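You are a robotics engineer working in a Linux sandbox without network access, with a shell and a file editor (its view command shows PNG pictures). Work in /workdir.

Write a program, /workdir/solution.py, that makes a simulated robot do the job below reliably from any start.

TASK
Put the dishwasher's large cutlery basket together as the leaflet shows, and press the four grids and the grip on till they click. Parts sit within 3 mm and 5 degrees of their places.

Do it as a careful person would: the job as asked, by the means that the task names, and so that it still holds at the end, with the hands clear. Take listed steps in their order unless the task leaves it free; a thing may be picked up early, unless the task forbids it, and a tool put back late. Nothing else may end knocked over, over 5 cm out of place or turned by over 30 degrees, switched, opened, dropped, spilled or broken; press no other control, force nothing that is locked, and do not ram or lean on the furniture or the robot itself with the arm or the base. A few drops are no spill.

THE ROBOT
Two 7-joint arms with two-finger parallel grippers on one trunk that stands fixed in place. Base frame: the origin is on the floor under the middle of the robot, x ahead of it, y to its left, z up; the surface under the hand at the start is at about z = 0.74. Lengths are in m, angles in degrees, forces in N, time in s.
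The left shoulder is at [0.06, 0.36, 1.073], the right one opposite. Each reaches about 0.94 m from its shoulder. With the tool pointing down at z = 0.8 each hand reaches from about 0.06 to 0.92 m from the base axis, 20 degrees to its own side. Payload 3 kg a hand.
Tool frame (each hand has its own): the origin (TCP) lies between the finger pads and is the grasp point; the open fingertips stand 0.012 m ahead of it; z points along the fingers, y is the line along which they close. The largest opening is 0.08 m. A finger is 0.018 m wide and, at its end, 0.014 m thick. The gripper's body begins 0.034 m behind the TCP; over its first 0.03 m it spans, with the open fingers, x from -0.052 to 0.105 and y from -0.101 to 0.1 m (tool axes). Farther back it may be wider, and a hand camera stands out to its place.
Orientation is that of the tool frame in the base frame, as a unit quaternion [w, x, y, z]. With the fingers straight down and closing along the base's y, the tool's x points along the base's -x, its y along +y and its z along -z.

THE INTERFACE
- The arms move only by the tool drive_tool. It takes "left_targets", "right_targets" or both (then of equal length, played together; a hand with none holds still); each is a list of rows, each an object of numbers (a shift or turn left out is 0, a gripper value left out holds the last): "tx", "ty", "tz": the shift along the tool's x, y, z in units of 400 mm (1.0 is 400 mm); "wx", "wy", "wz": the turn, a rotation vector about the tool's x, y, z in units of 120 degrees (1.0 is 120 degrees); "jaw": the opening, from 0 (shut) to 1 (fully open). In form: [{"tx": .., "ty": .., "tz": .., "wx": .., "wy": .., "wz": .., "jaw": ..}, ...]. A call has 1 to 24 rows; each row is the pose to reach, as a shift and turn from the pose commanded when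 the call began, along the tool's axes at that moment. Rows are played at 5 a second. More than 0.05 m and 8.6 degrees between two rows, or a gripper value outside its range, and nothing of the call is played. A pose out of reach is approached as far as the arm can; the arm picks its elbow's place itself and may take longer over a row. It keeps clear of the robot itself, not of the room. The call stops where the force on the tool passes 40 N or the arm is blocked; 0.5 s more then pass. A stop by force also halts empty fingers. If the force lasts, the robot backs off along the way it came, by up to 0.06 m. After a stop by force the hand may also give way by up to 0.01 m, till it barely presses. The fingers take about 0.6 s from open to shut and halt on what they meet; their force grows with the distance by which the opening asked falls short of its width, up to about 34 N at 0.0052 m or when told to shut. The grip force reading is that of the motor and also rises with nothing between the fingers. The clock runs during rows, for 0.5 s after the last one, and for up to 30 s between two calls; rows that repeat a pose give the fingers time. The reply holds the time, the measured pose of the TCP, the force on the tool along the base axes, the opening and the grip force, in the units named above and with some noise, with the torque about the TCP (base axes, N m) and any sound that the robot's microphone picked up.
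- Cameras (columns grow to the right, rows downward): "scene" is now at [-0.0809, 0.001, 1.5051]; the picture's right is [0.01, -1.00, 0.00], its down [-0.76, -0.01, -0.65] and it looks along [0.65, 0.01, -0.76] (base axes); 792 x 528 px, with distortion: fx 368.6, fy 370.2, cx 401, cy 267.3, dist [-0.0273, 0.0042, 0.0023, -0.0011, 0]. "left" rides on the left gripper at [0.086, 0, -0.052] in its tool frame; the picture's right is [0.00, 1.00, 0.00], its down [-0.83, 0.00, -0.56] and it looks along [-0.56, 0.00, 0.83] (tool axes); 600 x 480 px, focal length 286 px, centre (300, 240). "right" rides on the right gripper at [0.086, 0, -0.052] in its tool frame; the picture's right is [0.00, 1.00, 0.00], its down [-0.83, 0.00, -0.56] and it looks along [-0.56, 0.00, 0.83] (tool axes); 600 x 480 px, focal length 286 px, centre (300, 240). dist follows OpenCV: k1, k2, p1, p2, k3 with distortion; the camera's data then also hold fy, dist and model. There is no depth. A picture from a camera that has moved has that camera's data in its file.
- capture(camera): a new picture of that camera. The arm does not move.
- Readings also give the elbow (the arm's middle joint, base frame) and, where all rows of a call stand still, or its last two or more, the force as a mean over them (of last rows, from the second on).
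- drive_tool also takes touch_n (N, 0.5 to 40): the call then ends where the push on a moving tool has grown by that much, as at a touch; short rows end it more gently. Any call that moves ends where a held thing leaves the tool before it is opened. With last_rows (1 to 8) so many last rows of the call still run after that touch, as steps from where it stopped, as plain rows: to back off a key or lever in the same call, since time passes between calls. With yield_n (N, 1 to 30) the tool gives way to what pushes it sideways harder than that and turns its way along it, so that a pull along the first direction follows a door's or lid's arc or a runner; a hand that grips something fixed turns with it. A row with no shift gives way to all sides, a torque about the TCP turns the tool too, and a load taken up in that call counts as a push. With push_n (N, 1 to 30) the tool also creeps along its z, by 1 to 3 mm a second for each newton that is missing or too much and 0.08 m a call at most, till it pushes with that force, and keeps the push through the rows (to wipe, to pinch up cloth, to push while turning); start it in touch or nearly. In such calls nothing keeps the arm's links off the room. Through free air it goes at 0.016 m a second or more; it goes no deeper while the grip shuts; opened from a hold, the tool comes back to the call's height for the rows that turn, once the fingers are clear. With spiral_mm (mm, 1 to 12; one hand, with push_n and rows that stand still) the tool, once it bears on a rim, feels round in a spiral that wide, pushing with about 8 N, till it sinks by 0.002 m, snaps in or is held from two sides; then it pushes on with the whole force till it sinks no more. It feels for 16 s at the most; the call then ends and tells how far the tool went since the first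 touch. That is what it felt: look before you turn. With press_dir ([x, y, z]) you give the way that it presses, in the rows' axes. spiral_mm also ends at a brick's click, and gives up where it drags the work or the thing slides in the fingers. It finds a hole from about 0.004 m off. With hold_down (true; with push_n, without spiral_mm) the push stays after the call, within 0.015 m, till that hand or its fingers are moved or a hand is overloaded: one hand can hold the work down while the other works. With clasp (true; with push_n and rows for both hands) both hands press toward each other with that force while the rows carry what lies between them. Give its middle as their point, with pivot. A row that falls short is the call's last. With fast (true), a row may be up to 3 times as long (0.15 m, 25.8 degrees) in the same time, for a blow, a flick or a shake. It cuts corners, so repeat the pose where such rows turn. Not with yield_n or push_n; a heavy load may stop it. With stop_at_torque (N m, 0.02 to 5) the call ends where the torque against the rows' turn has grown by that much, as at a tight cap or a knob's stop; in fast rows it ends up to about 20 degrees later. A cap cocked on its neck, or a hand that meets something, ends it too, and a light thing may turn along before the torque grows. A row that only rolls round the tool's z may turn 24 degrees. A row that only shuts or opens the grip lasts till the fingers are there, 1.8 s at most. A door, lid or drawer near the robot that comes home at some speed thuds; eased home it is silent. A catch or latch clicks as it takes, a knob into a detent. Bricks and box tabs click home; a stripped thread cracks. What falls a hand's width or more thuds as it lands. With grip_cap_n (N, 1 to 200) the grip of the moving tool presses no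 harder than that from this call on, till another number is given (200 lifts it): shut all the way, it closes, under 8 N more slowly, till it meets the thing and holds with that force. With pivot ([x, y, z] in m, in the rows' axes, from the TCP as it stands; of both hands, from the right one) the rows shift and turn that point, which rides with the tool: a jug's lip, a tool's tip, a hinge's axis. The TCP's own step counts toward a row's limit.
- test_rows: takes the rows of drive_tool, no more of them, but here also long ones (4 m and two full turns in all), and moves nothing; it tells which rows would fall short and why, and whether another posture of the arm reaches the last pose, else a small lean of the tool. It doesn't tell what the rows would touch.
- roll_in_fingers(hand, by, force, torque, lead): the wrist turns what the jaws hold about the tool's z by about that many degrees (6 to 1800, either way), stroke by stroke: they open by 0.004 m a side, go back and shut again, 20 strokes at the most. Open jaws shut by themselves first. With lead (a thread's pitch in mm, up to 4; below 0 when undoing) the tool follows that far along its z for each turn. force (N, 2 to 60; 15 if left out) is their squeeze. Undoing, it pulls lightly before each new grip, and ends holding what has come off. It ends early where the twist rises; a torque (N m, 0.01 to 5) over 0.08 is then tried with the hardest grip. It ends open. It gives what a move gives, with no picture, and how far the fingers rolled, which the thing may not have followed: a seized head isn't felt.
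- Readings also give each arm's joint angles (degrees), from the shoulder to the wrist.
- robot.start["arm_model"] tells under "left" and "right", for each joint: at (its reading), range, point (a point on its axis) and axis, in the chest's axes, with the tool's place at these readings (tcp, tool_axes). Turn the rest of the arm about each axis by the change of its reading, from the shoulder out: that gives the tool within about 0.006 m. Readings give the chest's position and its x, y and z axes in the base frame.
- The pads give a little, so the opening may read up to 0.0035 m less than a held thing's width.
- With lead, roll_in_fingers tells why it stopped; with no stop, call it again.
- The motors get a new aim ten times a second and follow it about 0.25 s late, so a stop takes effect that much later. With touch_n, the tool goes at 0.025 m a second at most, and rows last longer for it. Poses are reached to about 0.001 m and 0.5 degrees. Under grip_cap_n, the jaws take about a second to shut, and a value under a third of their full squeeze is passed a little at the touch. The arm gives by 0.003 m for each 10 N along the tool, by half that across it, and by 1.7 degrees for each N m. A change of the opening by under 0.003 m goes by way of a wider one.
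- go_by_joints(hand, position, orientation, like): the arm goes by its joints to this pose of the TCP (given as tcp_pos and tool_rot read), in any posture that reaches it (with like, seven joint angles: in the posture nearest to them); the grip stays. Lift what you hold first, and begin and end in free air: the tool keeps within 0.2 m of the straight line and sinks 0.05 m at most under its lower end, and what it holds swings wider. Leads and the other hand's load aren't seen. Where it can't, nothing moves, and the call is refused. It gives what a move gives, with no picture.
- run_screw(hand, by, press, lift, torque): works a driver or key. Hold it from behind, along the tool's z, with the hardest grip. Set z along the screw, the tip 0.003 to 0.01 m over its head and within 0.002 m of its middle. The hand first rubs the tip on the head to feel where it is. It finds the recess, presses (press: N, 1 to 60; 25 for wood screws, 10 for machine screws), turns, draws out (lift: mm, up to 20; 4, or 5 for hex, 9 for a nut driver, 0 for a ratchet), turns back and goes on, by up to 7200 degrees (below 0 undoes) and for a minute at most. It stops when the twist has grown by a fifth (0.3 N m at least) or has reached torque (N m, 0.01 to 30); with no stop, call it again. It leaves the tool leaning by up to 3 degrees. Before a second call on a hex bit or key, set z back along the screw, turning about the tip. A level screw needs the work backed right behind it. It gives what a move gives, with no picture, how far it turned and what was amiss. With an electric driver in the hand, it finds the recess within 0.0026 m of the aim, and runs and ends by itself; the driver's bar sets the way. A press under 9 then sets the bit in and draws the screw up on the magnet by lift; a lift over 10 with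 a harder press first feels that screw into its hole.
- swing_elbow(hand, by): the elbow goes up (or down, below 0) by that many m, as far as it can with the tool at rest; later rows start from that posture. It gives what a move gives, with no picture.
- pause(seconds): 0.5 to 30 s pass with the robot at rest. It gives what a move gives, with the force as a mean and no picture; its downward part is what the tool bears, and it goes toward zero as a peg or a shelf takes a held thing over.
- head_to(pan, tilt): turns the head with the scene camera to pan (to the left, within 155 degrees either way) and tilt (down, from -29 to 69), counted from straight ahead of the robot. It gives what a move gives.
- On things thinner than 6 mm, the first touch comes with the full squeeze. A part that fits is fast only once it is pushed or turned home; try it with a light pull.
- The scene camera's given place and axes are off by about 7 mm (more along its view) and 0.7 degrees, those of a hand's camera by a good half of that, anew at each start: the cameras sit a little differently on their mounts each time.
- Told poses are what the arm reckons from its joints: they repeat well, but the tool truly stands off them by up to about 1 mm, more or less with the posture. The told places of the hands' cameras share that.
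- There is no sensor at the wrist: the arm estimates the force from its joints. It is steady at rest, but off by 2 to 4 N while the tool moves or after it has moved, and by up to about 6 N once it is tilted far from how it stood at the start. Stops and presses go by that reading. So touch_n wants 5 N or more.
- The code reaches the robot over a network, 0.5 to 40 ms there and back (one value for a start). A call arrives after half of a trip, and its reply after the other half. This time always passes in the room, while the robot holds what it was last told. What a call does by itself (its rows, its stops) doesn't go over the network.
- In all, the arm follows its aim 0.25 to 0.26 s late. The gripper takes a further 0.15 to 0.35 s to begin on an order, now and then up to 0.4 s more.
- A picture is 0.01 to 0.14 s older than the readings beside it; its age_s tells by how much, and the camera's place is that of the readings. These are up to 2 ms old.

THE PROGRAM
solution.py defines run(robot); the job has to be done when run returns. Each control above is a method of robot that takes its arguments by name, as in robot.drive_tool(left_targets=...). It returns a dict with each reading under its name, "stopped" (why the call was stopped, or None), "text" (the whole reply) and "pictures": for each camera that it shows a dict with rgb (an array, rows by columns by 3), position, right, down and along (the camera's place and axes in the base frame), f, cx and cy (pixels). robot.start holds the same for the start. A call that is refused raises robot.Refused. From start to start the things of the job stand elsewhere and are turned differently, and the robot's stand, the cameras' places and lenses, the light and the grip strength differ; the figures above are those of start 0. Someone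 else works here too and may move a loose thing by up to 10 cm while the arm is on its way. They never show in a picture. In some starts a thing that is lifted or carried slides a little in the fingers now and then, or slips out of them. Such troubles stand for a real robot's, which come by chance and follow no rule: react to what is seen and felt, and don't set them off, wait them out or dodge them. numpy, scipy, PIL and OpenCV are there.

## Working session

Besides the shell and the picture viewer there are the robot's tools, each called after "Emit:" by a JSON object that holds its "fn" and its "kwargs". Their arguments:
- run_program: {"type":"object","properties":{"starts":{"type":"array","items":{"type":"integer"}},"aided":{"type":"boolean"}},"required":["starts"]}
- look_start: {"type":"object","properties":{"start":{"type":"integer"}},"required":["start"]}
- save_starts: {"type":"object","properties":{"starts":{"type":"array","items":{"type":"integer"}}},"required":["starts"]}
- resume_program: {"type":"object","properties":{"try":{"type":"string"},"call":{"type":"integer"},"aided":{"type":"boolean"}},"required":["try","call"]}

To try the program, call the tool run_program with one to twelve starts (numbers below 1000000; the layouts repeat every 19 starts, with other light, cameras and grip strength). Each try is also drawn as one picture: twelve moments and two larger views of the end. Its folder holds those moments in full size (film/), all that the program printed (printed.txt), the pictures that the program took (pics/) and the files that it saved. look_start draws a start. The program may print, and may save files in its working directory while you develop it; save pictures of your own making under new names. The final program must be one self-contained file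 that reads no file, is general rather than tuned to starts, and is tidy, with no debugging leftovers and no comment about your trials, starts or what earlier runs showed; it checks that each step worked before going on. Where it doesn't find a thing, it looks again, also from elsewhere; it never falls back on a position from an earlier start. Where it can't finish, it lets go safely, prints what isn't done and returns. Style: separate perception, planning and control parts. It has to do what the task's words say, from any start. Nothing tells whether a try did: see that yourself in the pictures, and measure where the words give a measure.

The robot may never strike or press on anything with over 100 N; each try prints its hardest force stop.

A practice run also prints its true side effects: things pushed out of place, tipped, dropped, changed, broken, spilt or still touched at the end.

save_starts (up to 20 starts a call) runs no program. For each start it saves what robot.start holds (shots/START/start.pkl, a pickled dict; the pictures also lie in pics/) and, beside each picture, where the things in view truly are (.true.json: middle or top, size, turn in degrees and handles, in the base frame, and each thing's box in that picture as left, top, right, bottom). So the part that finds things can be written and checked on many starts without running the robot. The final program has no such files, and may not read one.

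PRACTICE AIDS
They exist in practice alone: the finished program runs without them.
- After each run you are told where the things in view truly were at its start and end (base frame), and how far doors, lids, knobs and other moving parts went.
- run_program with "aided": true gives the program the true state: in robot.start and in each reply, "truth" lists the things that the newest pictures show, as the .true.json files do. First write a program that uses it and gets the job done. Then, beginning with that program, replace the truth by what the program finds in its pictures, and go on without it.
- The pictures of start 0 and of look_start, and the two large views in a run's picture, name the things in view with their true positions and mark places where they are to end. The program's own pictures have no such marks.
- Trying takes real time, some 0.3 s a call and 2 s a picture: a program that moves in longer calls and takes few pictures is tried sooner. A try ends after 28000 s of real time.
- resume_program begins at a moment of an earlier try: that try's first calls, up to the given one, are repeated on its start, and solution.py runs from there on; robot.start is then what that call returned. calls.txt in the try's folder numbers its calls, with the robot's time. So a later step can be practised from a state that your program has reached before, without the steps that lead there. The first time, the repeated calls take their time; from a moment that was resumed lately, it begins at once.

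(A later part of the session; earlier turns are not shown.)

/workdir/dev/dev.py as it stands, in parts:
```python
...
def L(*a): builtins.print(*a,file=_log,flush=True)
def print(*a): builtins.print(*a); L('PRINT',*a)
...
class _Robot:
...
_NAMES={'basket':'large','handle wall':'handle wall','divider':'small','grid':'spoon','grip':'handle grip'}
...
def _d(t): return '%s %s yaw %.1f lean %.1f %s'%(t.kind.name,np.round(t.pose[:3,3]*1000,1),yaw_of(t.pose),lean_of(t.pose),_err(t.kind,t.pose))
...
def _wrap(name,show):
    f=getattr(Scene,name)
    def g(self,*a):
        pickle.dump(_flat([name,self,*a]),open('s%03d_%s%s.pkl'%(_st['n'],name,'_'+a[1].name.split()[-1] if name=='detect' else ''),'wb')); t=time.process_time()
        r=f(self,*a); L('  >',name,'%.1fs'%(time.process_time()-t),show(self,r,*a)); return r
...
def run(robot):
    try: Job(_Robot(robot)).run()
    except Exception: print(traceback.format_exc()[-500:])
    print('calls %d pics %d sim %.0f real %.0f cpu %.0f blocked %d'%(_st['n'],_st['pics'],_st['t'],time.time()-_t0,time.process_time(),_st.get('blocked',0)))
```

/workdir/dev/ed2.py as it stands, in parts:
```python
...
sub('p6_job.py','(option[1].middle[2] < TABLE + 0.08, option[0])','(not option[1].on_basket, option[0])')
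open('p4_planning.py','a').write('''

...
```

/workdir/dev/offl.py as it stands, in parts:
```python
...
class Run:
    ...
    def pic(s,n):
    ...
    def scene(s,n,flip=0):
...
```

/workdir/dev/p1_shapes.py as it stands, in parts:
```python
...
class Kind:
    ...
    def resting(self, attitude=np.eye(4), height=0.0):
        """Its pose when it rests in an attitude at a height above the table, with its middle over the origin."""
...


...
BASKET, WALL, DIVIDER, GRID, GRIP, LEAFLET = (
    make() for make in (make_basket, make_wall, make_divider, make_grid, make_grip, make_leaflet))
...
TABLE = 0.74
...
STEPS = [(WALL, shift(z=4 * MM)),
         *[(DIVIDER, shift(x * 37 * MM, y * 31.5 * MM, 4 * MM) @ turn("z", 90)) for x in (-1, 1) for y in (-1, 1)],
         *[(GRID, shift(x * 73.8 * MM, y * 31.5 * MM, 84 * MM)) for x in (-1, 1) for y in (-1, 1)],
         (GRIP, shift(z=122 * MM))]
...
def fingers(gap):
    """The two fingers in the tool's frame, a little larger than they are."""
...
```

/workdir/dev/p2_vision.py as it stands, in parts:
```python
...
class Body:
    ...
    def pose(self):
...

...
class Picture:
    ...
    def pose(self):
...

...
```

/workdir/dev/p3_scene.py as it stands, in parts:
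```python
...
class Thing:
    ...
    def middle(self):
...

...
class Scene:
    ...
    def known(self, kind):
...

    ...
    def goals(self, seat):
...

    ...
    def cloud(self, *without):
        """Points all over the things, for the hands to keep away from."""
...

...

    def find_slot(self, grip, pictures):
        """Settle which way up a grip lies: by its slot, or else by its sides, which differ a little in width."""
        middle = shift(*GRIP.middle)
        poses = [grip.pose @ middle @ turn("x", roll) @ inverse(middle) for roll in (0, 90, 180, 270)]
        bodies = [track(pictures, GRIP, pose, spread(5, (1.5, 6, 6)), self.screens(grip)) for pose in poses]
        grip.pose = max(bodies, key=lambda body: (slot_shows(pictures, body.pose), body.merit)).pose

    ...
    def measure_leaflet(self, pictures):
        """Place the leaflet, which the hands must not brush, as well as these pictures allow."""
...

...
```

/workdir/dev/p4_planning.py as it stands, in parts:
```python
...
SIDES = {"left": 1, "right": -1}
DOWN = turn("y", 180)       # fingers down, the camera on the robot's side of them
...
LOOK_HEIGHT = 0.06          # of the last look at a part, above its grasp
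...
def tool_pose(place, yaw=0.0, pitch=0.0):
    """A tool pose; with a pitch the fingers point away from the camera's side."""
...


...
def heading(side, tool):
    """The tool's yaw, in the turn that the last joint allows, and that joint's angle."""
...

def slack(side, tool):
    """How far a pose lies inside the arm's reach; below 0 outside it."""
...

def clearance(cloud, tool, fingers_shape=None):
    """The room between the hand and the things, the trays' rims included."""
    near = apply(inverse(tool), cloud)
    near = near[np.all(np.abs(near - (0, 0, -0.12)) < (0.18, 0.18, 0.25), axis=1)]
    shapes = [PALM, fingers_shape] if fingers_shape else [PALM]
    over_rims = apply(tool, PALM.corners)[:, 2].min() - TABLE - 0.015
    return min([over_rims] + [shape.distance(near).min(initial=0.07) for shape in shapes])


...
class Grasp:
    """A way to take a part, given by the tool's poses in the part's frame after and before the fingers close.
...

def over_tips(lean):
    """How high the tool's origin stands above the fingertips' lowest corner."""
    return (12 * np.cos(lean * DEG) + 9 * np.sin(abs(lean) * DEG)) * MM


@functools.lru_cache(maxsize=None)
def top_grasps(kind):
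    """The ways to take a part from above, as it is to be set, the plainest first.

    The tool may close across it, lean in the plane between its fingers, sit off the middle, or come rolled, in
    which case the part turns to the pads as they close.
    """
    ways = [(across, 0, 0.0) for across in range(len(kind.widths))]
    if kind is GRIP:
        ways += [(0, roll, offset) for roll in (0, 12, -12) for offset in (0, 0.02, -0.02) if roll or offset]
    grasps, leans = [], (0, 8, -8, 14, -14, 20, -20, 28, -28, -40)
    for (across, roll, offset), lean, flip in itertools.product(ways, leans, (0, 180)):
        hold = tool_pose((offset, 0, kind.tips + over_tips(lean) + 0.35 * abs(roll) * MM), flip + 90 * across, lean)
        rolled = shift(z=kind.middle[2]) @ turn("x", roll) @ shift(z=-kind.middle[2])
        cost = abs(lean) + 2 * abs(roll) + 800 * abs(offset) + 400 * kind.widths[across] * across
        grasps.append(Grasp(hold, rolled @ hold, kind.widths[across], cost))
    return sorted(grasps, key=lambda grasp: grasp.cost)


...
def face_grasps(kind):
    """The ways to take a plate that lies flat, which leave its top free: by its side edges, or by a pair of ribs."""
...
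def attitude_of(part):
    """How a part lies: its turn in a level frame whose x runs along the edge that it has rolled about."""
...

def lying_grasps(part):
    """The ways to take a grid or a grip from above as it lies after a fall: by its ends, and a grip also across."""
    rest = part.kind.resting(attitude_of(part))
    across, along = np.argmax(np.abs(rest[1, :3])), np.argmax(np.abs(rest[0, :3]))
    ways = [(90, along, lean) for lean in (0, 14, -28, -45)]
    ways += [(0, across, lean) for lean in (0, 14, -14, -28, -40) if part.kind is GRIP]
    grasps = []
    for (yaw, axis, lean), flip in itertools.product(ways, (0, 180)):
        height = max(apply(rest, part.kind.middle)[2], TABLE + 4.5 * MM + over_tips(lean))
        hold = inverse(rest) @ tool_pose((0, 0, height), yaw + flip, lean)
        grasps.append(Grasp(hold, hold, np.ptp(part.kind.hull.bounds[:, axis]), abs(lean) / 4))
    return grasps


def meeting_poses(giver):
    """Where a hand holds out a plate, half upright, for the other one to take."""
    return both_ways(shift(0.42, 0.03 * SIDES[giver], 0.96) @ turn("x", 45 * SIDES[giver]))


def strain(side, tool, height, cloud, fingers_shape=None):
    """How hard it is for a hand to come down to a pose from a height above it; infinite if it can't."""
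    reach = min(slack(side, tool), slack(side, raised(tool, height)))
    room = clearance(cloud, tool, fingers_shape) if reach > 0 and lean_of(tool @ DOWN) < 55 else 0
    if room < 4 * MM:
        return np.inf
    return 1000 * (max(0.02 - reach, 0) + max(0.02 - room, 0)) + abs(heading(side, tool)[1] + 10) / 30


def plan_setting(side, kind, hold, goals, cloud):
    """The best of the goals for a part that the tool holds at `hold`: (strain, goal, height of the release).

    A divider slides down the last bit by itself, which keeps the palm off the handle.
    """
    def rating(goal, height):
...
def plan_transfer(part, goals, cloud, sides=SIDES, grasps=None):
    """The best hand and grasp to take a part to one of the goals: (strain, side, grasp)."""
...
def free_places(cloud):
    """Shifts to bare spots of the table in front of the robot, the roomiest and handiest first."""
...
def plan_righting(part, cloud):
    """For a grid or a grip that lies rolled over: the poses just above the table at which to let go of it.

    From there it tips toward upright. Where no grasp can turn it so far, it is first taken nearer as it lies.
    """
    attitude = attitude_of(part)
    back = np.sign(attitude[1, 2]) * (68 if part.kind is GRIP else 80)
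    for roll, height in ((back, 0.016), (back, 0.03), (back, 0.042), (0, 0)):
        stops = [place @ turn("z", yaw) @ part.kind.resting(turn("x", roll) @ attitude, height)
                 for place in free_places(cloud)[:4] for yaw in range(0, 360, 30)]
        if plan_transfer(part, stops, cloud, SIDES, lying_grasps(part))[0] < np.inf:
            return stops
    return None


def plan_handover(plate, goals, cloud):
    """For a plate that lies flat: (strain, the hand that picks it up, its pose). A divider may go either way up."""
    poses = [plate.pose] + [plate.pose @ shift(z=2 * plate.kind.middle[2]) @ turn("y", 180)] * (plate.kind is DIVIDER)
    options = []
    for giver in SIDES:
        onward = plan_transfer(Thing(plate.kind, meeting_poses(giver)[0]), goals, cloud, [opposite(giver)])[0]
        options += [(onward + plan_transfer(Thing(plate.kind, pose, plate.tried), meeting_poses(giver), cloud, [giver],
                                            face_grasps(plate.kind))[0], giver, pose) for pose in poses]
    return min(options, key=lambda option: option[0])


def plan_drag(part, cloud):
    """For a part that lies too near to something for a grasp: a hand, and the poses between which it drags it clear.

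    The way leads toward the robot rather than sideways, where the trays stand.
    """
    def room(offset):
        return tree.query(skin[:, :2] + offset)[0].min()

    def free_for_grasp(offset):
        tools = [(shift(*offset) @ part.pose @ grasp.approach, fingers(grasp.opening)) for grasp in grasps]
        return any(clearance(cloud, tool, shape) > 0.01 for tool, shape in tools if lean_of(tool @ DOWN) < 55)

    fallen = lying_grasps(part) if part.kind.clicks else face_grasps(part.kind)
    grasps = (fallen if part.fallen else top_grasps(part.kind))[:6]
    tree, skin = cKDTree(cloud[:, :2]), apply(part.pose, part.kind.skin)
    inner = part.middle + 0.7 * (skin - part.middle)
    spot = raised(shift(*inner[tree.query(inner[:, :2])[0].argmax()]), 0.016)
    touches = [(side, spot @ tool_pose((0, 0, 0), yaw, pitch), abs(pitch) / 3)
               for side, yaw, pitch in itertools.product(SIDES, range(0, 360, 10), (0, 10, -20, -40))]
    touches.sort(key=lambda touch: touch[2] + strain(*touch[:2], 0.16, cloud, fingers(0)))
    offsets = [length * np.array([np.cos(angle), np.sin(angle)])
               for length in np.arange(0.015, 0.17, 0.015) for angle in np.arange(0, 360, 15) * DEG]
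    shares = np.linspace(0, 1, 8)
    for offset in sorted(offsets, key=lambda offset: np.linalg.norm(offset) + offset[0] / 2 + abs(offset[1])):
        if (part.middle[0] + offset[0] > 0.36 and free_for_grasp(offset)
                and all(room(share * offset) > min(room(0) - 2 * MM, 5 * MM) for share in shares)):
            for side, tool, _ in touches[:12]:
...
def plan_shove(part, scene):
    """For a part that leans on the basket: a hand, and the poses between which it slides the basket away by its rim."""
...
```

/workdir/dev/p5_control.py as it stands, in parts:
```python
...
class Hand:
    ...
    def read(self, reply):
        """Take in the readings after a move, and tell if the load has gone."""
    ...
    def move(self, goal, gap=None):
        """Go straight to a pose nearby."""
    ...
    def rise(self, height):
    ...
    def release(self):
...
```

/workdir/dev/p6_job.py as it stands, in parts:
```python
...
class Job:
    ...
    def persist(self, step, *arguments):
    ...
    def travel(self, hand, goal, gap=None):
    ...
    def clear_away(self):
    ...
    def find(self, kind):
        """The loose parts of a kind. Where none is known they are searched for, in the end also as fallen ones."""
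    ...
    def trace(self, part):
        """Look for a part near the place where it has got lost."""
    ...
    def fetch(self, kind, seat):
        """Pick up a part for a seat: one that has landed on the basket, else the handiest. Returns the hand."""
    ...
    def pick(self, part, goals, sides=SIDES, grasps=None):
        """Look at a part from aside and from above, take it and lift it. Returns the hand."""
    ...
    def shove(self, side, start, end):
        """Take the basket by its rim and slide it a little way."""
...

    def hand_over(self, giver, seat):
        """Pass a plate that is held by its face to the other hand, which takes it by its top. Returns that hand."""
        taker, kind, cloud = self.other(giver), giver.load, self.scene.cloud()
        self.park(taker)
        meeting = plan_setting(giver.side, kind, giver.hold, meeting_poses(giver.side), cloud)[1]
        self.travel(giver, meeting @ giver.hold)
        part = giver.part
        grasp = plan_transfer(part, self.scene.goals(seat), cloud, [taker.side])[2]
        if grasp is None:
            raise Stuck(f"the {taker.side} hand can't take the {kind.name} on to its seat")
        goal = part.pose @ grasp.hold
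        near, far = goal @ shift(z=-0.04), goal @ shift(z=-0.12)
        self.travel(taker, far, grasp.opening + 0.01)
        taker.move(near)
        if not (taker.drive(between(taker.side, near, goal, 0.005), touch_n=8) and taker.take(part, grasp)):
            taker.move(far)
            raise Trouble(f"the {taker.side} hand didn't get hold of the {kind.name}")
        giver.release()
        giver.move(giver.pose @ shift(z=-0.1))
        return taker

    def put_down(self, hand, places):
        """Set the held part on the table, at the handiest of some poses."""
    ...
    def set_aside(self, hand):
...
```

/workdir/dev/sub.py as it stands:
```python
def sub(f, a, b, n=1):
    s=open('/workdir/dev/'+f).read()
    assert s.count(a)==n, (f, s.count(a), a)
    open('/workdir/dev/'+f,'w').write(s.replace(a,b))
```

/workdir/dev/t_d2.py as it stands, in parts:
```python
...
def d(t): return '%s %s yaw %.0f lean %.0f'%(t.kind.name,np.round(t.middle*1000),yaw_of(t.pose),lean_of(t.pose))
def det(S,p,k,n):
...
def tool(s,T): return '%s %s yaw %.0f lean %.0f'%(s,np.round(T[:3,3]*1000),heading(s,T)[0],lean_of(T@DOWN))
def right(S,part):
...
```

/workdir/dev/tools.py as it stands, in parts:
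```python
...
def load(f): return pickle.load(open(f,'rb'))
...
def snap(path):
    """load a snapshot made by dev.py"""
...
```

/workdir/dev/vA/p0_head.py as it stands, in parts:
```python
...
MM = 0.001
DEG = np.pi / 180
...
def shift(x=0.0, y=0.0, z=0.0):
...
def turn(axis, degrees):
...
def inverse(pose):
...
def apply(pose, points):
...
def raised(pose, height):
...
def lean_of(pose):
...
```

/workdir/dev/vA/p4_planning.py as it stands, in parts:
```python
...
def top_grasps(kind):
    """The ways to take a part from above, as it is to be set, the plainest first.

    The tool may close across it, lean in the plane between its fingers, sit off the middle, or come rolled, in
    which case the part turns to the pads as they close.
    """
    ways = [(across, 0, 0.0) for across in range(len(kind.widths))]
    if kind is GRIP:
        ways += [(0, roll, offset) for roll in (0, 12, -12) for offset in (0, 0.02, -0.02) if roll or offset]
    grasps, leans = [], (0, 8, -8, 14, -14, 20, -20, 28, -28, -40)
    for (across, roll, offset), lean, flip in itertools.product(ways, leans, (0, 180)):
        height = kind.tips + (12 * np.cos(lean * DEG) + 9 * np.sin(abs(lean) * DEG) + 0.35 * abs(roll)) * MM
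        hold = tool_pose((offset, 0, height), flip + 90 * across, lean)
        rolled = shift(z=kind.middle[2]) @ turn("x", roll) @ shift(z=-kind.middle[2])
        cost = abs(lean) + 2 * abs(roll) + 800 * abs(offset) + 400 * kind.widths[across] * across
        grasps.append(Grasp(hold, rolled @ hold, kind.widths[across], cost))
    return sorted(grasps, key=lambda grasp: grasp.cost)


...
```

```bash
sleep 20; cat /tmp/a.txt; cd /workdir/dev; cat > t_d3.py <<'E'
exec(open('/workdir/dev/t_d2.py').read().split("if sys.argv[1]")[0])
R=Run('039_start134'); S=R.scene(9); S.measure_leaflet([R.pic('009_right')[0]]); print(d(S.leaflet),d(S.basket))
part=det(S,R.pic('321_right')[0],GRIP,'')[0]; c=S.cloud(part)
for g in lying_grasps(part):
    T=part.pose@g.hold; print(g.width,tool('right',T),'%.3f %.3f %.3f'%(slack('right',T),slack('right',raised(T,.16)),clearance(c,T,fingers(g.opening))))
up=Thing(GRIP,shift(*part.middle[:2])@turn('z',67)@GRIP.resting()); e,s,g=plan_transfer(up,S.goals(STEPS[9][1]),c); print(e, g and tool(s,up.pose@g.hold))
print(plan_drag(part,c))
E
python3 t_d3.py
```

```text
 2s ['grip [ 912. -246.  746.] yaw 67 lean 90']
none
 11s ['grid [ 735. -143.  755.] yaw -56 lean 152']
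0.2s 0 0.074 right [ 735. -143.  759.] yaw 34 lean 0 -> right [ 500. -160.  757.] yaw 30 lean 0 grid [ 500. -160.  753.] yaw -60 lean 152
 111s ['divider [858. 266. 768.] yaw 16 lean 93']
basket [750. 205. 786.] yaw 113 lean 0
(inf, 'left')
leaflet [903.  28. 874.] yaw -89 lean 30 basket [536.  75. 786.] yaw 9 lean 0
 1s ['grip [ 912. -246.  746.] yaw 67 lean 90']
0.0726 right [ 912. -246.  754.] yaw 157 lean 0 -0.068 -0.061 0.000
0.0726 right [ 912. -246.  754.] yaw -23 lean 0 -0.068 -0.061 0.000
0.0726 right [ 912. -246.  756.] yaw 157 lean 14 -0.111 -0.108 0.000
0.0726 right [ 912. -246.  756.] yaw -23 lean 14 -0.031 -0.020 0.000
0.0726 right [ 912. -246.  757.] yaw 157 lean 28 -0.004 0.015 0.000
0.0726 right [ 912. -246.  757.] yaw -23 lean 28 -0.158 -0.155 0.015
0.0726 right [ 912. -246.  757.] yaw 157 lean 45 0.014 0.044 0.000
0.0726 right [ 912. -246.  757.] yaw -23 lean 45 -0.216 -0.210 0.004
0.016 right [ 912. -246.  754.] yaw 67 lean 0 -0.068 -0.061 0.000
0.016 right [ 912. -246.  754.] yaw -113 lean 0 -0.068 -0.063 0.000
0.016 right [ 912. -246.  756.] yaw 67 lean 14 -0.047 -0.037 0.006
0.016 right [ 912. -246.  756.] yaw -113 lean 14 -0.094 -0.089 0.000
0.016 right [ 912. -246.  756.] yaw 67 lean 14 -0.094 -0.089 0.000
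0.016 right [ 912. -246.  756.] yaw -113 lean 14 -0.052 -0.051 0.012
0.016 right [ 912. -246.  757.] yaw 67 lean 28 -0.124 -0.118 0.000
0.016 right [ 912. -246.  757.] yaw -113 lean 28 -0.043 -0.041 0.004
0.016 right [ 912. -246.  757.] yaw 67 lean 40 -0.151 -0.143 0.000
0.016 right [ 912. -246.  757.] yaw -113 lean 40 -0.037 -0.034 0.009
inf None
None
```

```bash
cd /workdir/dev; cat > ed3.py <<'E'
from sub import sub
s=open('p4_planning.py').read()
a=s.index('def lying_grasps(part):'); b=s.index('def meeting_poses')
s=s[:a]+'''def lying_grasps(part):
    """The ways to take a grid or a grip as it lies after a fall: like an upright grip, but a grid only by its ends."""
    rest = part.kind.resting(attitude_of(part))
    length, breadth = np.ptp(part.kind.hull.bounds, axis=0)[np.abs(rest[:2, :3]).argmax(axis=1)]
    base = inverse(rest) @ shift(z=max(TABLE, apply(rest, part.kind.middle)[2] - 0.016))
    return [Grasp(base @ grasp.hold, base @ grasp.approach, length if grasp.width > 0.05 else breadth, grasp.cost)
            for grasp in top_grasps(GRIP) if part.kind is GRIP or grasp.width > 0.05]


'''+s[b:]
open('p4_planning.py','w').write(s)
sub('p4_planning.py','''def over_tips(lean):
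    """How high the tool's origin stands above the fingertips' lowest corner."""
    return (12 * np.cos(lean * DEG) + 9 * np.sin(abs(lean) * DEG)) * MM


''','')
sub('p4_planning.py','''        hold = tool_pose((offset, 0, kind.tips + over_tips(lean) + 0.35 * abs(roll) * MM), flip + 90 * across, lean)
''','''        height = kind.tips + (12 * np.cos(lean * DEG) + 9 * np.sin(abs(lean) * DEG) + 0.35 * abs(roll)) * MM
        hold = tool_pose((offset, 0, height), flip + 90 * across, lean)
''')
E
python3 ed3.py; cat > t_d3.py <<'E'
exec(open('/workdir/dev/t_d2.py').read().split("if sys.argv[1]")[0])
R=Run('039_start134'); S=R.scene(9); S.measure_leaflet([R.pic('009_right')[0]])
part=det(S,R.pic('321_right')[0],GRIP,'')[0]; c=S.cloud(part)
print(sorted([(round(min(slack('right',part.pose@g.approach),clearance(c,part.pose@g.approach,fingers(g.opening))-.004),3),round(g.cost)) for g in lying_grasps(part)])[-3:])
right(S,part)
for yaw in (0,50,100,150,200,250,300):
    print(yaw); right(S,Thing(GRIP,shift(.48,-.12)@turn('z',yaw)@GRIP.resting(turn('x',90))))
_,S,p,k=snap('022_start1/s353'); r=det(S,p,k,''); q=right(S,r[0]); right(S,q)
for yaw in (0,50,100,150,200,250,300):
    print(yaw); right(S,Thing(GRID,shift(.48,-.12)@turn('z',yaw)@GRID.resting(turn('x',153))))
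print([o for o in load(sorted(glob.glob('/workdir/runs/022_start12/truth08*'))[-1]) if o['name'].startswith('small')])
E
python3 t_d3.py; grep -n "^   [0-9]* r " /workdir/runs/039_start134/*.txt | head -1; cat /workdir/runs/039_start134/pics/312_right.json | tr -d '\n ' | cut -c1-400
```

```text
 2s ['grip [ 912. -246.  746.] yaw 67 lean 90']
[(np.float64(-0.005), 54), (np.float64(-0.004), 57), (np.float64(-0.004), 69)]
none
0
2.6s 71 0.0726 right [ 480. -120.  758.] yaw 90 lean 14 -> right [ 509. -155.  770.] yaw 30 lean 54 grip [ 500. -160.  766.] yaw -60 lean 22
50
2.6s 73 0.0726 right [ 480. -120.  758.] yaw 140 lean 14 -> right [ 509. -155.  770.] yaw 30 lean 54 grip [ 500. -160.  766.] yaw -60 lean 22
100
2.1s 75 0.0726 left [ 480. -120.  758.] yaw -170 lean 14 -> left [ 455. -169.  770.] yaw -120 lean 54 grip [ 460. -160.  766.] yaw 150 lean 22
150
2.6s 73 0.0726 left [ 480. -120.  758.] yaw -120 lean 14 -> left [ 455. -169.  770.] yaw -120 lean 54 grip [ 460. -160.  766.] yaw 150 lean 22
200
3.8s 8 0.016 right [ 480. -120.  756.] yaw 20 lean 0 -> right [ 500. -160.  757.] yaw 30 lean 0 grip [ 500. -160.  747.] yaw -150 lean 90
250
1.6s 75 0.0726 right [ 480. -120.  758.] yaw -20 lean 14 -> right [ 509. -155.  770.] yaw 30 lean 54 grip [ 500. -160.  766.] yaw -60 lean 22
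300
2.9s 70 0.0726 right [ 480. -120.  758.] yaw 30 lean 14 -> right [ 509. -155.  770.] yaw 30 lean 54 grip [ 500. -160.  766.] yaw -60 lean 22
 8s ['grid [ 735. -143.  755.] yaw -56 lean 152']
0.2s 29 0.074 right [ 735. -143.  759.] yaw 34 lean 0 -> right [ 500. -160.  757.] yaw 30 lean 0 grid [ 500. -160.  753.] yaw -60 lean 152
1.0s 87 0.074 left [ 500. -160.  759.] yaw -150 lean 40 -> left [ 497. -154.  814.] yaw -60 lean 40 grid [ 500. -160.  812.] yaw 30 lean 72
0
0.5s 85 0.074 left [ 480. -120.  759.] yaw -90 lean 40 -> left [ 497. -154.  814.] yaw -60 lean 40 grid [ 500. -160.  812.] yaw 30 lean 73
50
1.0s 87 0.074 right [ 480. -120.  759.] yaw -40 lean 40 -> right [ 494. -163.  814.] yaw 30 lean 40 grid [ 500. -160.  812.] yaw 120 lean 73
100
1.1s 86 0.074 right [ 480. -120.  759.] yaw 10 lean 40 -> right [ 494. -163.  814.] yaw 30 lean 40 grid [ 500. -160.  812.] yaw 120 lean 73
150
0.5s 30 0.074 right [ 480. -120.  756.] yaw 60 lean 0 -> right [ 500. -160.  756.] yaw 30 lean 0 grid [ 500. -160.  753.] yaw 120 lean 153
200
0.5s 32 0.074 right [ 480. -120.  756.] yaw 110 lean 0 -> right [ 500. -160.  756.] yaw 30 lean 0 grid [ 500. -160.  753.] yaw 120 lean 153
250
0.5s 35 0.074 left [ 480. -120.  756.] yaw -20 lean 0 -> left [ 500. -160.  757.] yaw -60 lean 0 grid [ 500. -160.  753.] yaw -150 lean 153
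300
1.1s 87 0.074 left [ 480. -120.  759.] yaw -150 lean 40 -> left [ 497. -154.  814.] yaw -60 lean 40 grid [ 500. -160.  812.] yaw 30 lean 73
[{'name': 'small divider', 'centre': [0.754, 0.262, 0.851], 'size': [0.058, 0.003, 0.088], 'yaw': -172.0, 'tilt': 58, 'foot_top_z': [0.805, 0.896]}, {'name': 'small divider', 'centre': [0.714, 0.464, 0.788], 'size': [0.058, 0.003, 0.088], 'yaw': -96.0, 'tilt': 0, 'foot_top_z': [0.744, 0.832]}, {'name': 'small divider', 'centre': [0.819, 0.564, 0.788], 'size': [0.058, 0.003, 0.088], 'yaw': -96.0, 'tilt': 0, 'foot_top_z': [0.744, 0.832]}, {'name': 'small divider', 'centre': [0.808, 0.454, 0.788], 'size': [0.058, 0.003, 0.088], 'yaw': -96.0, 'tilt': 0, 'foot_top_z': [0.744, 0.832]}]
{"position":[0.8337,-0.3368,0.8691],"right":[-0.9045,0.3759,-0.2018],"down":[0.1871,0.7745,0.6043],"along":[0.3834,0.5088,-0.7708],"f":286.5,"cx":300.0,"cy":240.0,"age_s":0.052}
```

```bash
cd /workdir/dev; cat > ed4.py <<'E'
from sub import sub
s=open('p4_planning.py').read()
a=s.index('    attitude = attitude_of(part)\n    back ='); b=s.index('def plan_handover')
s=s[:a]+'''    def stops(roll, height):
        return [place @ turn("z", yaw) @ part.kind.resting(turn("x", roll) @ attitude, height)
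                for place in places for yaw in range(0, 360, 30)]

    def gets_to(thing, goals):
        return plan_transfer(thing, goals, cloud, SIDES, lying_grasps(thing))[0] < np.inf

    def tipping(thing):
        return next((goals for goals in tipped if gets_to(thing, goals)), None)

    attitude, places = attitude_of(part), free_places(cloud)[:4]
    back = np.sign(attitude[1, 2]) * (68 if part.kind is GRIP else 80)
    tipped = [stops(back, height) for height in (0.016, 0.03, 0.042)]
    nearer = ([stop] for stop in stops(0, 0) if gets_to(part, [stop]) and tipping(Thing(part.kind, stop)))
    return tipping(part) or next(nearer, None)


'''+s[b:]
open('p4_planning.py','w').write(s)
sub('p4_planning.py','''        return any(clearance(cloud, tool, shape) > 0.01 for tool, shape in tools if lean_of(tool @ DOWN) < 55)

    fallen = lying_grasps(part) if part.kind.clicks else face_grasps(part.kind)
    grasps = (fallen if part.fallen else top_grasps(part.kind))[:6]
''','''        return any(strain(side, tool, LOOK_HEIGHT + 0.1, cloud, shape) < 20 for tool, shape in tools for side in SIDES)

    fallen = lying_grasps(part) if part.kind.clicks else face_grasps(part.kind)[:6]
    grasps = (fallen if part.fallen else top_grasps(part.kind))[:14]
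''')
sub('p4_planning.py','''    """For a part that lies too near to something for a grasp: a hand, and the poses between which it drags it clear.
''','''    """For a part that is too far out or too near to something: a hand, and the poses between which it drags it clear.
''')
E
python3 ed4.py; cat > t_d3.py <<'E'
exec(open('/workdir/dev/t_d2.py').read().split("if sys.argv[1]")[0])
R=Run('039_start134'); S=R.scene(9); S.measure_leaflet([R.pic('009_right')[0]])
part=det(S,R.pic('321_right')[0],GRIP,'')[0]; c=S.cloud(part)
t=time.time(); right(S,part); print(time.time()-t)
t=time.time(); s=plan_drag(part,c); print(time.time()-t, s and (tool(*s[:2]),tool(s[0],s[2])))
for yaw in (200,):
    print(yaw); q=right(S,Thing(GRIP,shift(.48,-.12)@turn('z',yaw)@GRIP.resting(turn('x',90)))); right(S,q)
_,S,p,k=snap('022_start1/s353'); r=det(S,p,k,''); q=right(S,r[0]); right(S,q)
for yaw in (150,200,250):
    print(yaw); q=right(S,Thing(GRID,shift(.48,-.12)@turn('z',yaw)@GRID.resting(turn('x',153)))); right(S,q)
E
python3 t_d3.py
```

```text
 1s ['grip [ 912. -246.  746.] yaw 67 lean 90']
none
1.5101902484893799
0.6304972171783447 None
200
5.4s 16 0.016 left [ 480. -120.  756.] yaw -160 lean 0 -> left [ 500. -120.  756.] yaw 0 lean 0 grip [ 500. -120.  747.] yaw 0 lean 90
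2.8s 71 0.0726 right [ 500. -120.  758.] yaw 90 lean 14 -> right [ 509. -155.  770.] yaw 30 lean 54 grip [ 500. -160.  766.] yaw -60 lean 22
 8s ['grid [ 735. -143.  755.] yaw -56 lean 152']
0.5s 31 0.074 right [ 735. -143.  759.] yaw 34 lean 0 -> right [ 500. -120.  757.] yaw 90 lean 0 grid [ 500. -120.  753.] yaw 0 lean 152
0.6s 85 0.074 left [ 500. -120.  759.] yaw -90 lean 40 -> left [ 497. -154.  814.] yaw -60 lean 40 grid [ 500. -160.  812.] yaw 30 lean 72
150
0.8s 68 0.074 left [ 480. -120.  758.] yaw 60 lean 14 -> left [ 500. -120.  758.] yaw -90 lean 14 grid [ 500. -120.  753.] yaw -0 lean 153
0.6s 85 0.074 left [ 500. -120.  759.] yaw -90 lean 40 -> left [ 497. -154.  814.] yaw -60 lean 40 grid [ 500. -160.  812.] yaw 30 lean 73
200
0.7s 43 0.074 right [ 480. -120.  756.] yaw -70 lean 0 -> right [ 500. -120.  756.] yaw 90 lean 0 grid [ 500. -120.  753.] yaw 0 lean 153
0.5s 85 0.074 left [ 500. -120.  759.] yaw -90 lean 40 -> left [ 497. -154.  814.] yaw -60 lean 40 grid [ 500. -160.  812.] yaw 30 lean 73
250
0.8s 37 0.074 right [ 480. -120.  756.] yaw -20 lean 0 -> right [ 500. -120.  756.] yaw 90 lean 0 grid [ 500. -120.  753.] yaw 0 lean 153
0.5s 85 0.074 left [ 500. -120.  759.] yaw -90 lean 40 -> left [ 497. -154.  814.] yaw -60 lean 40 grid [ 500. -160.  812.] yaw 30 lean 73
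```

```bash
cd /workdir/dev; cat > t_d3.py <<'E'
exec(open('/workdir/dev/t_d2.py').read().split("if sys.argv[1]")[0])
R=Run('039_start134'); S=R.scene(9); S.measure_leaflet([R.pic('009_right')[0]])
part=det(S,R.pic('321_right')[0],GRIP,'')[0]; cloud=S.cloud(part)
tree, skin = cKDTree(cloud[:, :2]), apply(part.pose, part.kind.skin)
inner = part.middle + 0.7 * (skin - part.middle)
spot = raised(shift(*inner[tree.query(inner[:, :2])[0].argmax()]), 0.016); print(spot[:3,3]*1000, tree.query(skin[:,:2])[0].min())
for pitch in (0,10,20,28,-20,-40):
    print(pitch,[(y,round(slack('right',T)*1000),round(slack('right',raised(T,.16))*1000),round(clearance(cloud,T,fingers(0))*1000)) for y in range(0,360,10) for T in [spot@tool_pose((0,0,0),y,pitch)] if slack('right',T)>-.01])
print(apply(S.leaflet.pose,LEAFLET.hull.corners)*1000)
E
python3 t_d3.py
```

```text
 1s ['grip [ 912. -246.  746.] yaw 67 lean 90']
[ 907.58 -272.18  757.77] 0.027773188999360376
0 []
10 []
20 [(0, -3, 13, -4), (10, -3, 13, -4), (20, -4, 11, -4), (30, -7, 8, -4), (340, -8, 7, -4), (350, -5, 11, -4)]
28 [(0, 12, 34, -20), (10, 13, 34, -20), (20, 11, 32, -20), (30, 7, 27, -20), (40, 1, 20, -20), (50, -7, 10, -20), (320, -9, 8, -20), (330, 0, 19, -20), (340, 6, 26, -20), (350, 10, 31, -20)]
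-20 [(160, -8, 7, 0), (170, -5, 11, 0), (180, -3, 13, 0), (190, -3, 13, 0), (200, -4, -1, 0)]
-40 [(140, 4, 27, 0), (150, 14, 40, 0), (160, 21, 49, 0), (170, 25, 55, 0), (180, 26, 58, 0), (190, 26, 42, 0), (200, 0, -2, 0)]
[[ 822.48  236.63  745.46]
 [ 974.97  238.85 1004.97]
 [ 824.2   236.66  744.45]
 [ 976.69  238.88 1003.96]
 [ 829.99 -183.31  744.65]
 [ 982.48 -181.08 1004.15]
 [ 831.72 -183.27  743.63]
 [ 984.21 -181.05 1003.14]]
```

```bash
cd /workdir/dev; cat > ed5.py <<'E'
from sub import sub
sub('p4_planning.py','''def clearance(cloud, tool, fingers_shape=None):
    """The room between the hand and the things, the trays' rims included."""
''','''def clearance(cloud, tool, fingers_shape=None, rims=0.015):
    """The room between the hand and the things, with trays' rims of some height taken to be everywhere."""
''')
sub('p4_planning.py','.min() - TABLE - 0.015\n','.min() - TABLE - rims\n')
sub('p4_planning.py','''    """How hard it is for a hand to come down to a pose from a height above it; infinite if it can't."""
    reach = min(slack(side, tool), slack(side, raised(tool, height)))
    room = clearance(cloud, tool, fingers_shape) if reach > 0 and lean_of(tool @ DOWN) < 55 else 0
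    if room < 4 * MM:
        return np.inf
    return 1000 * (max(0.02 - reach, 0) + max(0.02 - room, 0)) + abs(heading(side, tool)[1] + 10) / 30
''','''    """How hard it is for a hand to come down to a pose from a height above it; infinite if it can't.

    A pose so low that the hand would meet a tray's rim, if one were there, is a last resort.
    """
    reach = min(slack(side, tool), slack(side, raised(tool, height)))
    if reach <= 0 or lean_of(tool @ DOWN) >= 55:
        return np.inf
    room = clearance(cloud, tool, fingers_shape)
    if room < 4 * MM and clearance(cloud, tool, fingers_shape, 0.003) < 4 * MM:
        return np.inf
    awkward = abs(heading(side, tool)[1] + 10) / 30 + 100 * (room < 4 * MM)
    return 1000 * (max(0.02 - reach, 0) + max(0.02 - room, 0)) + awkward
''')
sub('p4_planning.py','(0, 10, -20, -40))]','(0, 10, 20, -20, -40))]')
sub('p4_planning.py','''        return plan_transfer(thing, goals, cloud, SIDES, lying_grasps(thing))[0] < np.inf

    def tipping(thing):
        return next((goals for goals in tipped if gets_to(thing, goals)), None)
''','''        return plan_transfer(thing, goals, cloud, SIDES, lying_grasps(thing))[0] < effort

    def tipping(thing):
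        return next((goals for goals in tipped if gets_to(thing, goals, 130)), None)
''')
sub('p4_planning.py','def gets_to(thing, goals):','def gets_to(thing, goals, effort=np.inf):')
E
python3 ed5.py; cat > t_d3.py <<'E'
exec(open('/workdir/dev/t_d2.py').read().split("if sys.argv[1]")[0])
R=Run('039_start134'); S=R.scene(9); S.measure_leaflet([R.pic('009_right')[0]])
part=det(S,R.pic('321_right')[0],GRIP,'')[0]; c=S.cloud(part)
t=time.time(); q=right(S,part); print(time.time()-t); right(S,q)
_,S,p,k=snap('022_start1/s353'); r=det(S,p,k,''); q=right(S,r[0]); right(S,q)
E
python3 t_d3.py
cat > e12.py <<'E'

# overturn experiment: tip the grip and a grid over, and right them again
def _log_method(name):
    f = getattr(Job, name)
    def g(self, *a):
        L('  >>', name, *[_d(x) for x in a if isinstance(x, Thing)]); return f(self, *a)
    setattr(Job, name, g)
for _n in ('trace', 'drag', 'hand_over', 'pick', 'shove', 'examine'): _log_method(_n)
def _tilt(t):
    T=[o for o in _st['truth'] or () if o['name'].startswith(_NAMES[t.kind.name]) and 'centre' in o]
    return T and {k:v for k,v in min(T,key=lambda o:np.linalg.norm(t.middle-o['centre'])).items() if k in ('tilt','yaw','centre')}
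_wrap('find_slot', lambda s, r, t, p: '%s %s' % (_d(t), _tilt(t)))
def overturn(job, kind, roll, height):
    hand = next((h for h in job.hands.values() if h.load), None)
    if hand: job.set_aside(hand)
    part = min(job.find(kind), key=lambda p: np.hypot(p.middle[0] - .5, p.middle[1] + .1)); cloud = job.scene.cloud(part)
    if np.hypot(part.middle[0] - .5, part.middle[1]) > .2:
        stops = [place @ turn('z', y) @ kind.resting() for place in free_places(cloud)[:1] for y in (0, 90, 180, 270)]
        part = job.put_down(job.pick(part, stops), stops)
    stops = [place @ turn('z', y) @ kind.resting(turn('x', roll), height) for place in free_places(cloud)[:4] for y in range(0, 360, 30)]
    grasps = top_grasps(GRIP) if kind is GRIP else lying_grasps(part)
    if kind is GRID:
        hand = job.pick(part, [s @ shift(*kind.middle) @ turn('x', 80 - roll) @ shift(*-kind.middle) for s in stops], SIDES, grasps)
        stops = [s @ shift(*kind.middle) @ turn('x', 80 - roll) @ shift(*-kind.middle) for s in stops]
        goal = plan_setting(hand.side, kind, hand.hold, stops, cloud)[1]
        job.travel(hand, raised(goal @ hand.hold, 0.06))
        hand.move(raised(goal @ shift(*kind.middle) @ turn('x', roll - 80) @ shift(*-kind.middle) @ hand.hold, 0.02)); part = hand.part; hand.release(); hand.rise(.06)
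    else:
        part = job.put_down(job.pick(part, stops, SIDES, grasps), stops); job.scene.loose.remove(part)
    job.astray = part
def recover(job, kind, seat):
    if job.astray:
        part, job.astray = job.astray, None; job.trace(part)
    if kind is GRID:
        bad = [p for p in job.scene.known(kind) if p.fallen]
        if not bad: return
        job.scene.loose = [p for p in job.scene.loose if p in bad or p.kind is not kind]
    hand = job.fetch(kind, seat); L('FETCHED', kind.name, hand.gap); job.set_aside(hand)
def run(robot):
    job = _st['job'] = Job(_Robot(robot))
    try:
        job.persist(job.get_ready)
        for kind, roll, height in ((GRIP, 68, .016), (GRID, 105, .042), (GRIP, -68, .016)):
            L('== overturn', kind.name, roll)
            try:
                overturn(job, kind, roll, height); L('== recover'); job.persist(recover, job, kind, STEPS[9 if kind is GRIP else 5][1])
            except Trouble as e: print('FAILED', e)
        # is a moved basket a side effect?
        b = job.scene.basket; d = Thing(DIVIDER, b.pose @ shift(y=.067) @ shift(z=.002))
        for k in range(2):
            b = job.scene.basket; sign = -1 if (b.pose[:3, 1] @ (1, 0, 0)) < 0 else 1
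            s = plan_shove(Thing(DIVIDER, b.pose @ shift(y=.067 * sign)), job.scene); L('shove', s is not None)
            if s: job.shove(*s)
    except Exception: print(traceback.format_exc()[-700:])
    job.clear_away()
    print('calls %d pics %d sim %.0f real %.0f cpu %.0f'%(_st['n'],_st['pics'],_st['t'],time.time()-_t0,time.process_time()))
E
./mk.sh dev.py e12.py
```

```text
 1s ['grip [ 912. -246.  746.] yaw 67 lean 90']
1.5s 327 0.016 right [ 905. -265.  761.] yaw 67 lean 20 -> right [ 480. -120.  763.] yaw 0 lean 20 grip [ 500. -120.  748.] yaw 0 lean 90
1.467926263809204
3.1s 71 0.0726 right [ 500. -120.  758.] yaw 90 lean 14 -> right [ 508. -155.  770.] yaw 30 lean 54 grip [ 500. -160.  766.] yaw -62 lean 22
 8s ['grid [ 735. -143.  755.] yaw -56 lean 152']
0.8s 31 0.074 right [ 735. -143.  759.] yaw 34 lean 0 -> right [ 500. -120.  757.] yaw 90 lean 0 grid [ 500. -120.  753.] yaw 0 lean 152
0.9s 85 0.074 left [ 500. -120.  759.] yaw -90 lean 40 -> left [ 497. -154.  814.] yaw -60 lean 40 grid [ 500. -160.  812.] yaw 30 lean 72
```

Emit:
{"fn": "run_program", "kwargs": {"starts": [134,8], "aided": true}}

```text
start 134: the program ran to its end; ended at 157 s after 90 calls; force stops 0; side effects: none; picture: runs/040_start134/film.png
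truly, at the start (base frame, m): large cutlery basket middle [0.536, 0.075, 0.786], turned 9.0 degrees; handle wall middle [0.527, 0.416, 0.808], turned -97.0 degrees; small divider middle [0.628, 0.459, 0.788], turned -97.0 degrees; small divider middle [0.615, 0.35, 0.788], turned -97.0 degrees; small divider middle [0.722, 0.448, 0.788], turned -97.0 degrees; small divider middle [0.709, 0.339, 0.788], turned -97.0 degrees; spoon grid middle [0.752, -0.173, 0.755], turned 60.0 degrees; spoon grid middle [0.612, -0.077, 0.752], turned 98.0 degrees; spoon grid middle [0.775, -0.385, 0.757], turned 119.0 degrees; spoon grid middle [0.454, -0.242, 0.755], turned 135.0 degrees; handle grip middle [0.889, -0.24, 0.748], turned -111.0 degrees; parts tray middle [0.653, -0.337, 0.746], turned -93.0 degrees; parts tray middle [0.631, 0.404, 0.754], turned -97.0 degrees; cutlery basket leaflet middle [0.925, 0.028, 0.873], turned -89.0 degrees
truly, at the end (base frame, m): large cutlery basket middle [0.524, 0.154, 0.786], turned 9.0 degrees; handle wall middle [0.527, 0.416, 0.808], turned -97.0 degrees; small divider middle [0.628, 0.459, 0.788], turned -97.0 degrees; small divider middle [0.615, 0.35, 0.788], turned -97.0 degrees; small divider middle [0.722, 0.448, 0.788], turned -97.0 degrees; small divider middle [0.709, 0.339, 0.788], turned -97.0 degrees; spoon grid middle [0.752, -0.173, 0.755], turned 60.0 degrees; spoon grid middle [0.612, -0.077, 0.752], turned 98.0 degrees; spoon grid middle [0.775, -0.385, 0.757], turned 119.0 degrees; spoon grid middle [0.454, -0.243, 0.755], turned 135.0 degrees; handle grip middle [0.889, -0.24, 0.748], turned -111.0 degrees; parts tray middle [0.631, 0.404, 0.754], turned -97.0 degrees; dish soap bar middle [0.605, -0.7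, 0.748], turned -87.0 degrees
FAILED the fingers didn't get hold of the grip
FAILED no grasp takes the grid to its place
FAILED the fingers didn't get hold of the grip
calls 90 pics 17 sim 156 real 195 cpu 46

start 8: the program ran to its end; ended at 526 s after 281 calls; force stops 0; side effects: none; picture: runs/040_start8/film.png
truly, at the start (base frame, m): large cutlery basket middle [0.702, -0.067, 0.786], turned -81.0 degrees; handle wall middle [0.634, 0.312, 0.808], turned -93.0 degrees; small divider middle [0.732, 0.361, 0.788], turned -93.0 degrees; small divider middle [0.726, 0.251, 0.788], turned -93.0 degrees; small divider middle [0.827, 0.356, 0.788], turned -93.0 degrees; small divider middle [0.821, 0.246, 0.788], turned -93.0 degrees; spoon grid middle [0.868, -0.467, 0.758], turned 5.0 degrees; spoon grid middle [0.552, -0.122, 0.752], turned -117.0 degrees; spoon grid middle [0.658, -0.521, 0.756], turned 99.0 degrees; spoon grid middle [0.544, -0.515, 0.756], turned -1.0 degrees; handle grip middle [0.502, -0.237, 0.748], turned -111.0 degrees; parts tray middle [0.739, 0.306, 0.754], turned -93.0 degrees; parts tray middle [0.726, -0.435, 0.746], turned -89.0 degrees; cutlery basket leaflet middle [0.928, -0.072, 0.873], turned -91.0 degrees
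truly, at the end (base frame, m): large cutlery basket middle [0.637, -0.171, 0.786], turned -80.0 degrees; handle wall middle [0.634, 0.312, 0.808], turned -93.0 degrees; small divider middle [0.732, 0.361, 0.788], turned -93.0 degrees; small divider middle [0.726, 0.251, 0.788], turned -93.0 degrees; small divider middle [0.827, 0.356, 0.788], turned -93.0 degrees; small divider middle [0.821, 0.246, 0.788], turned -93.0 degrees; spoon grid middle [0.868, -0.467, 0.758], turned 5.0 degrees; spoon grid middle [0.363, 0.019, 0.752], turned 89.0 degrees; spoon grid middle [0.658, -0.521, 0.756], turned 99.0 degrees; spoon grid middle [0.544, -0.515, 0.756], turned -1.0 degrees; handle grip middle [0.386, 0.001, 0.755], turned -90.0 degrees
Trying again: the fingers didn't get hold of the grip.
Trying again: the fingers didn't get hold of the grip.
calls 281 pics 53 sim 526 real 715 cpu 157
```

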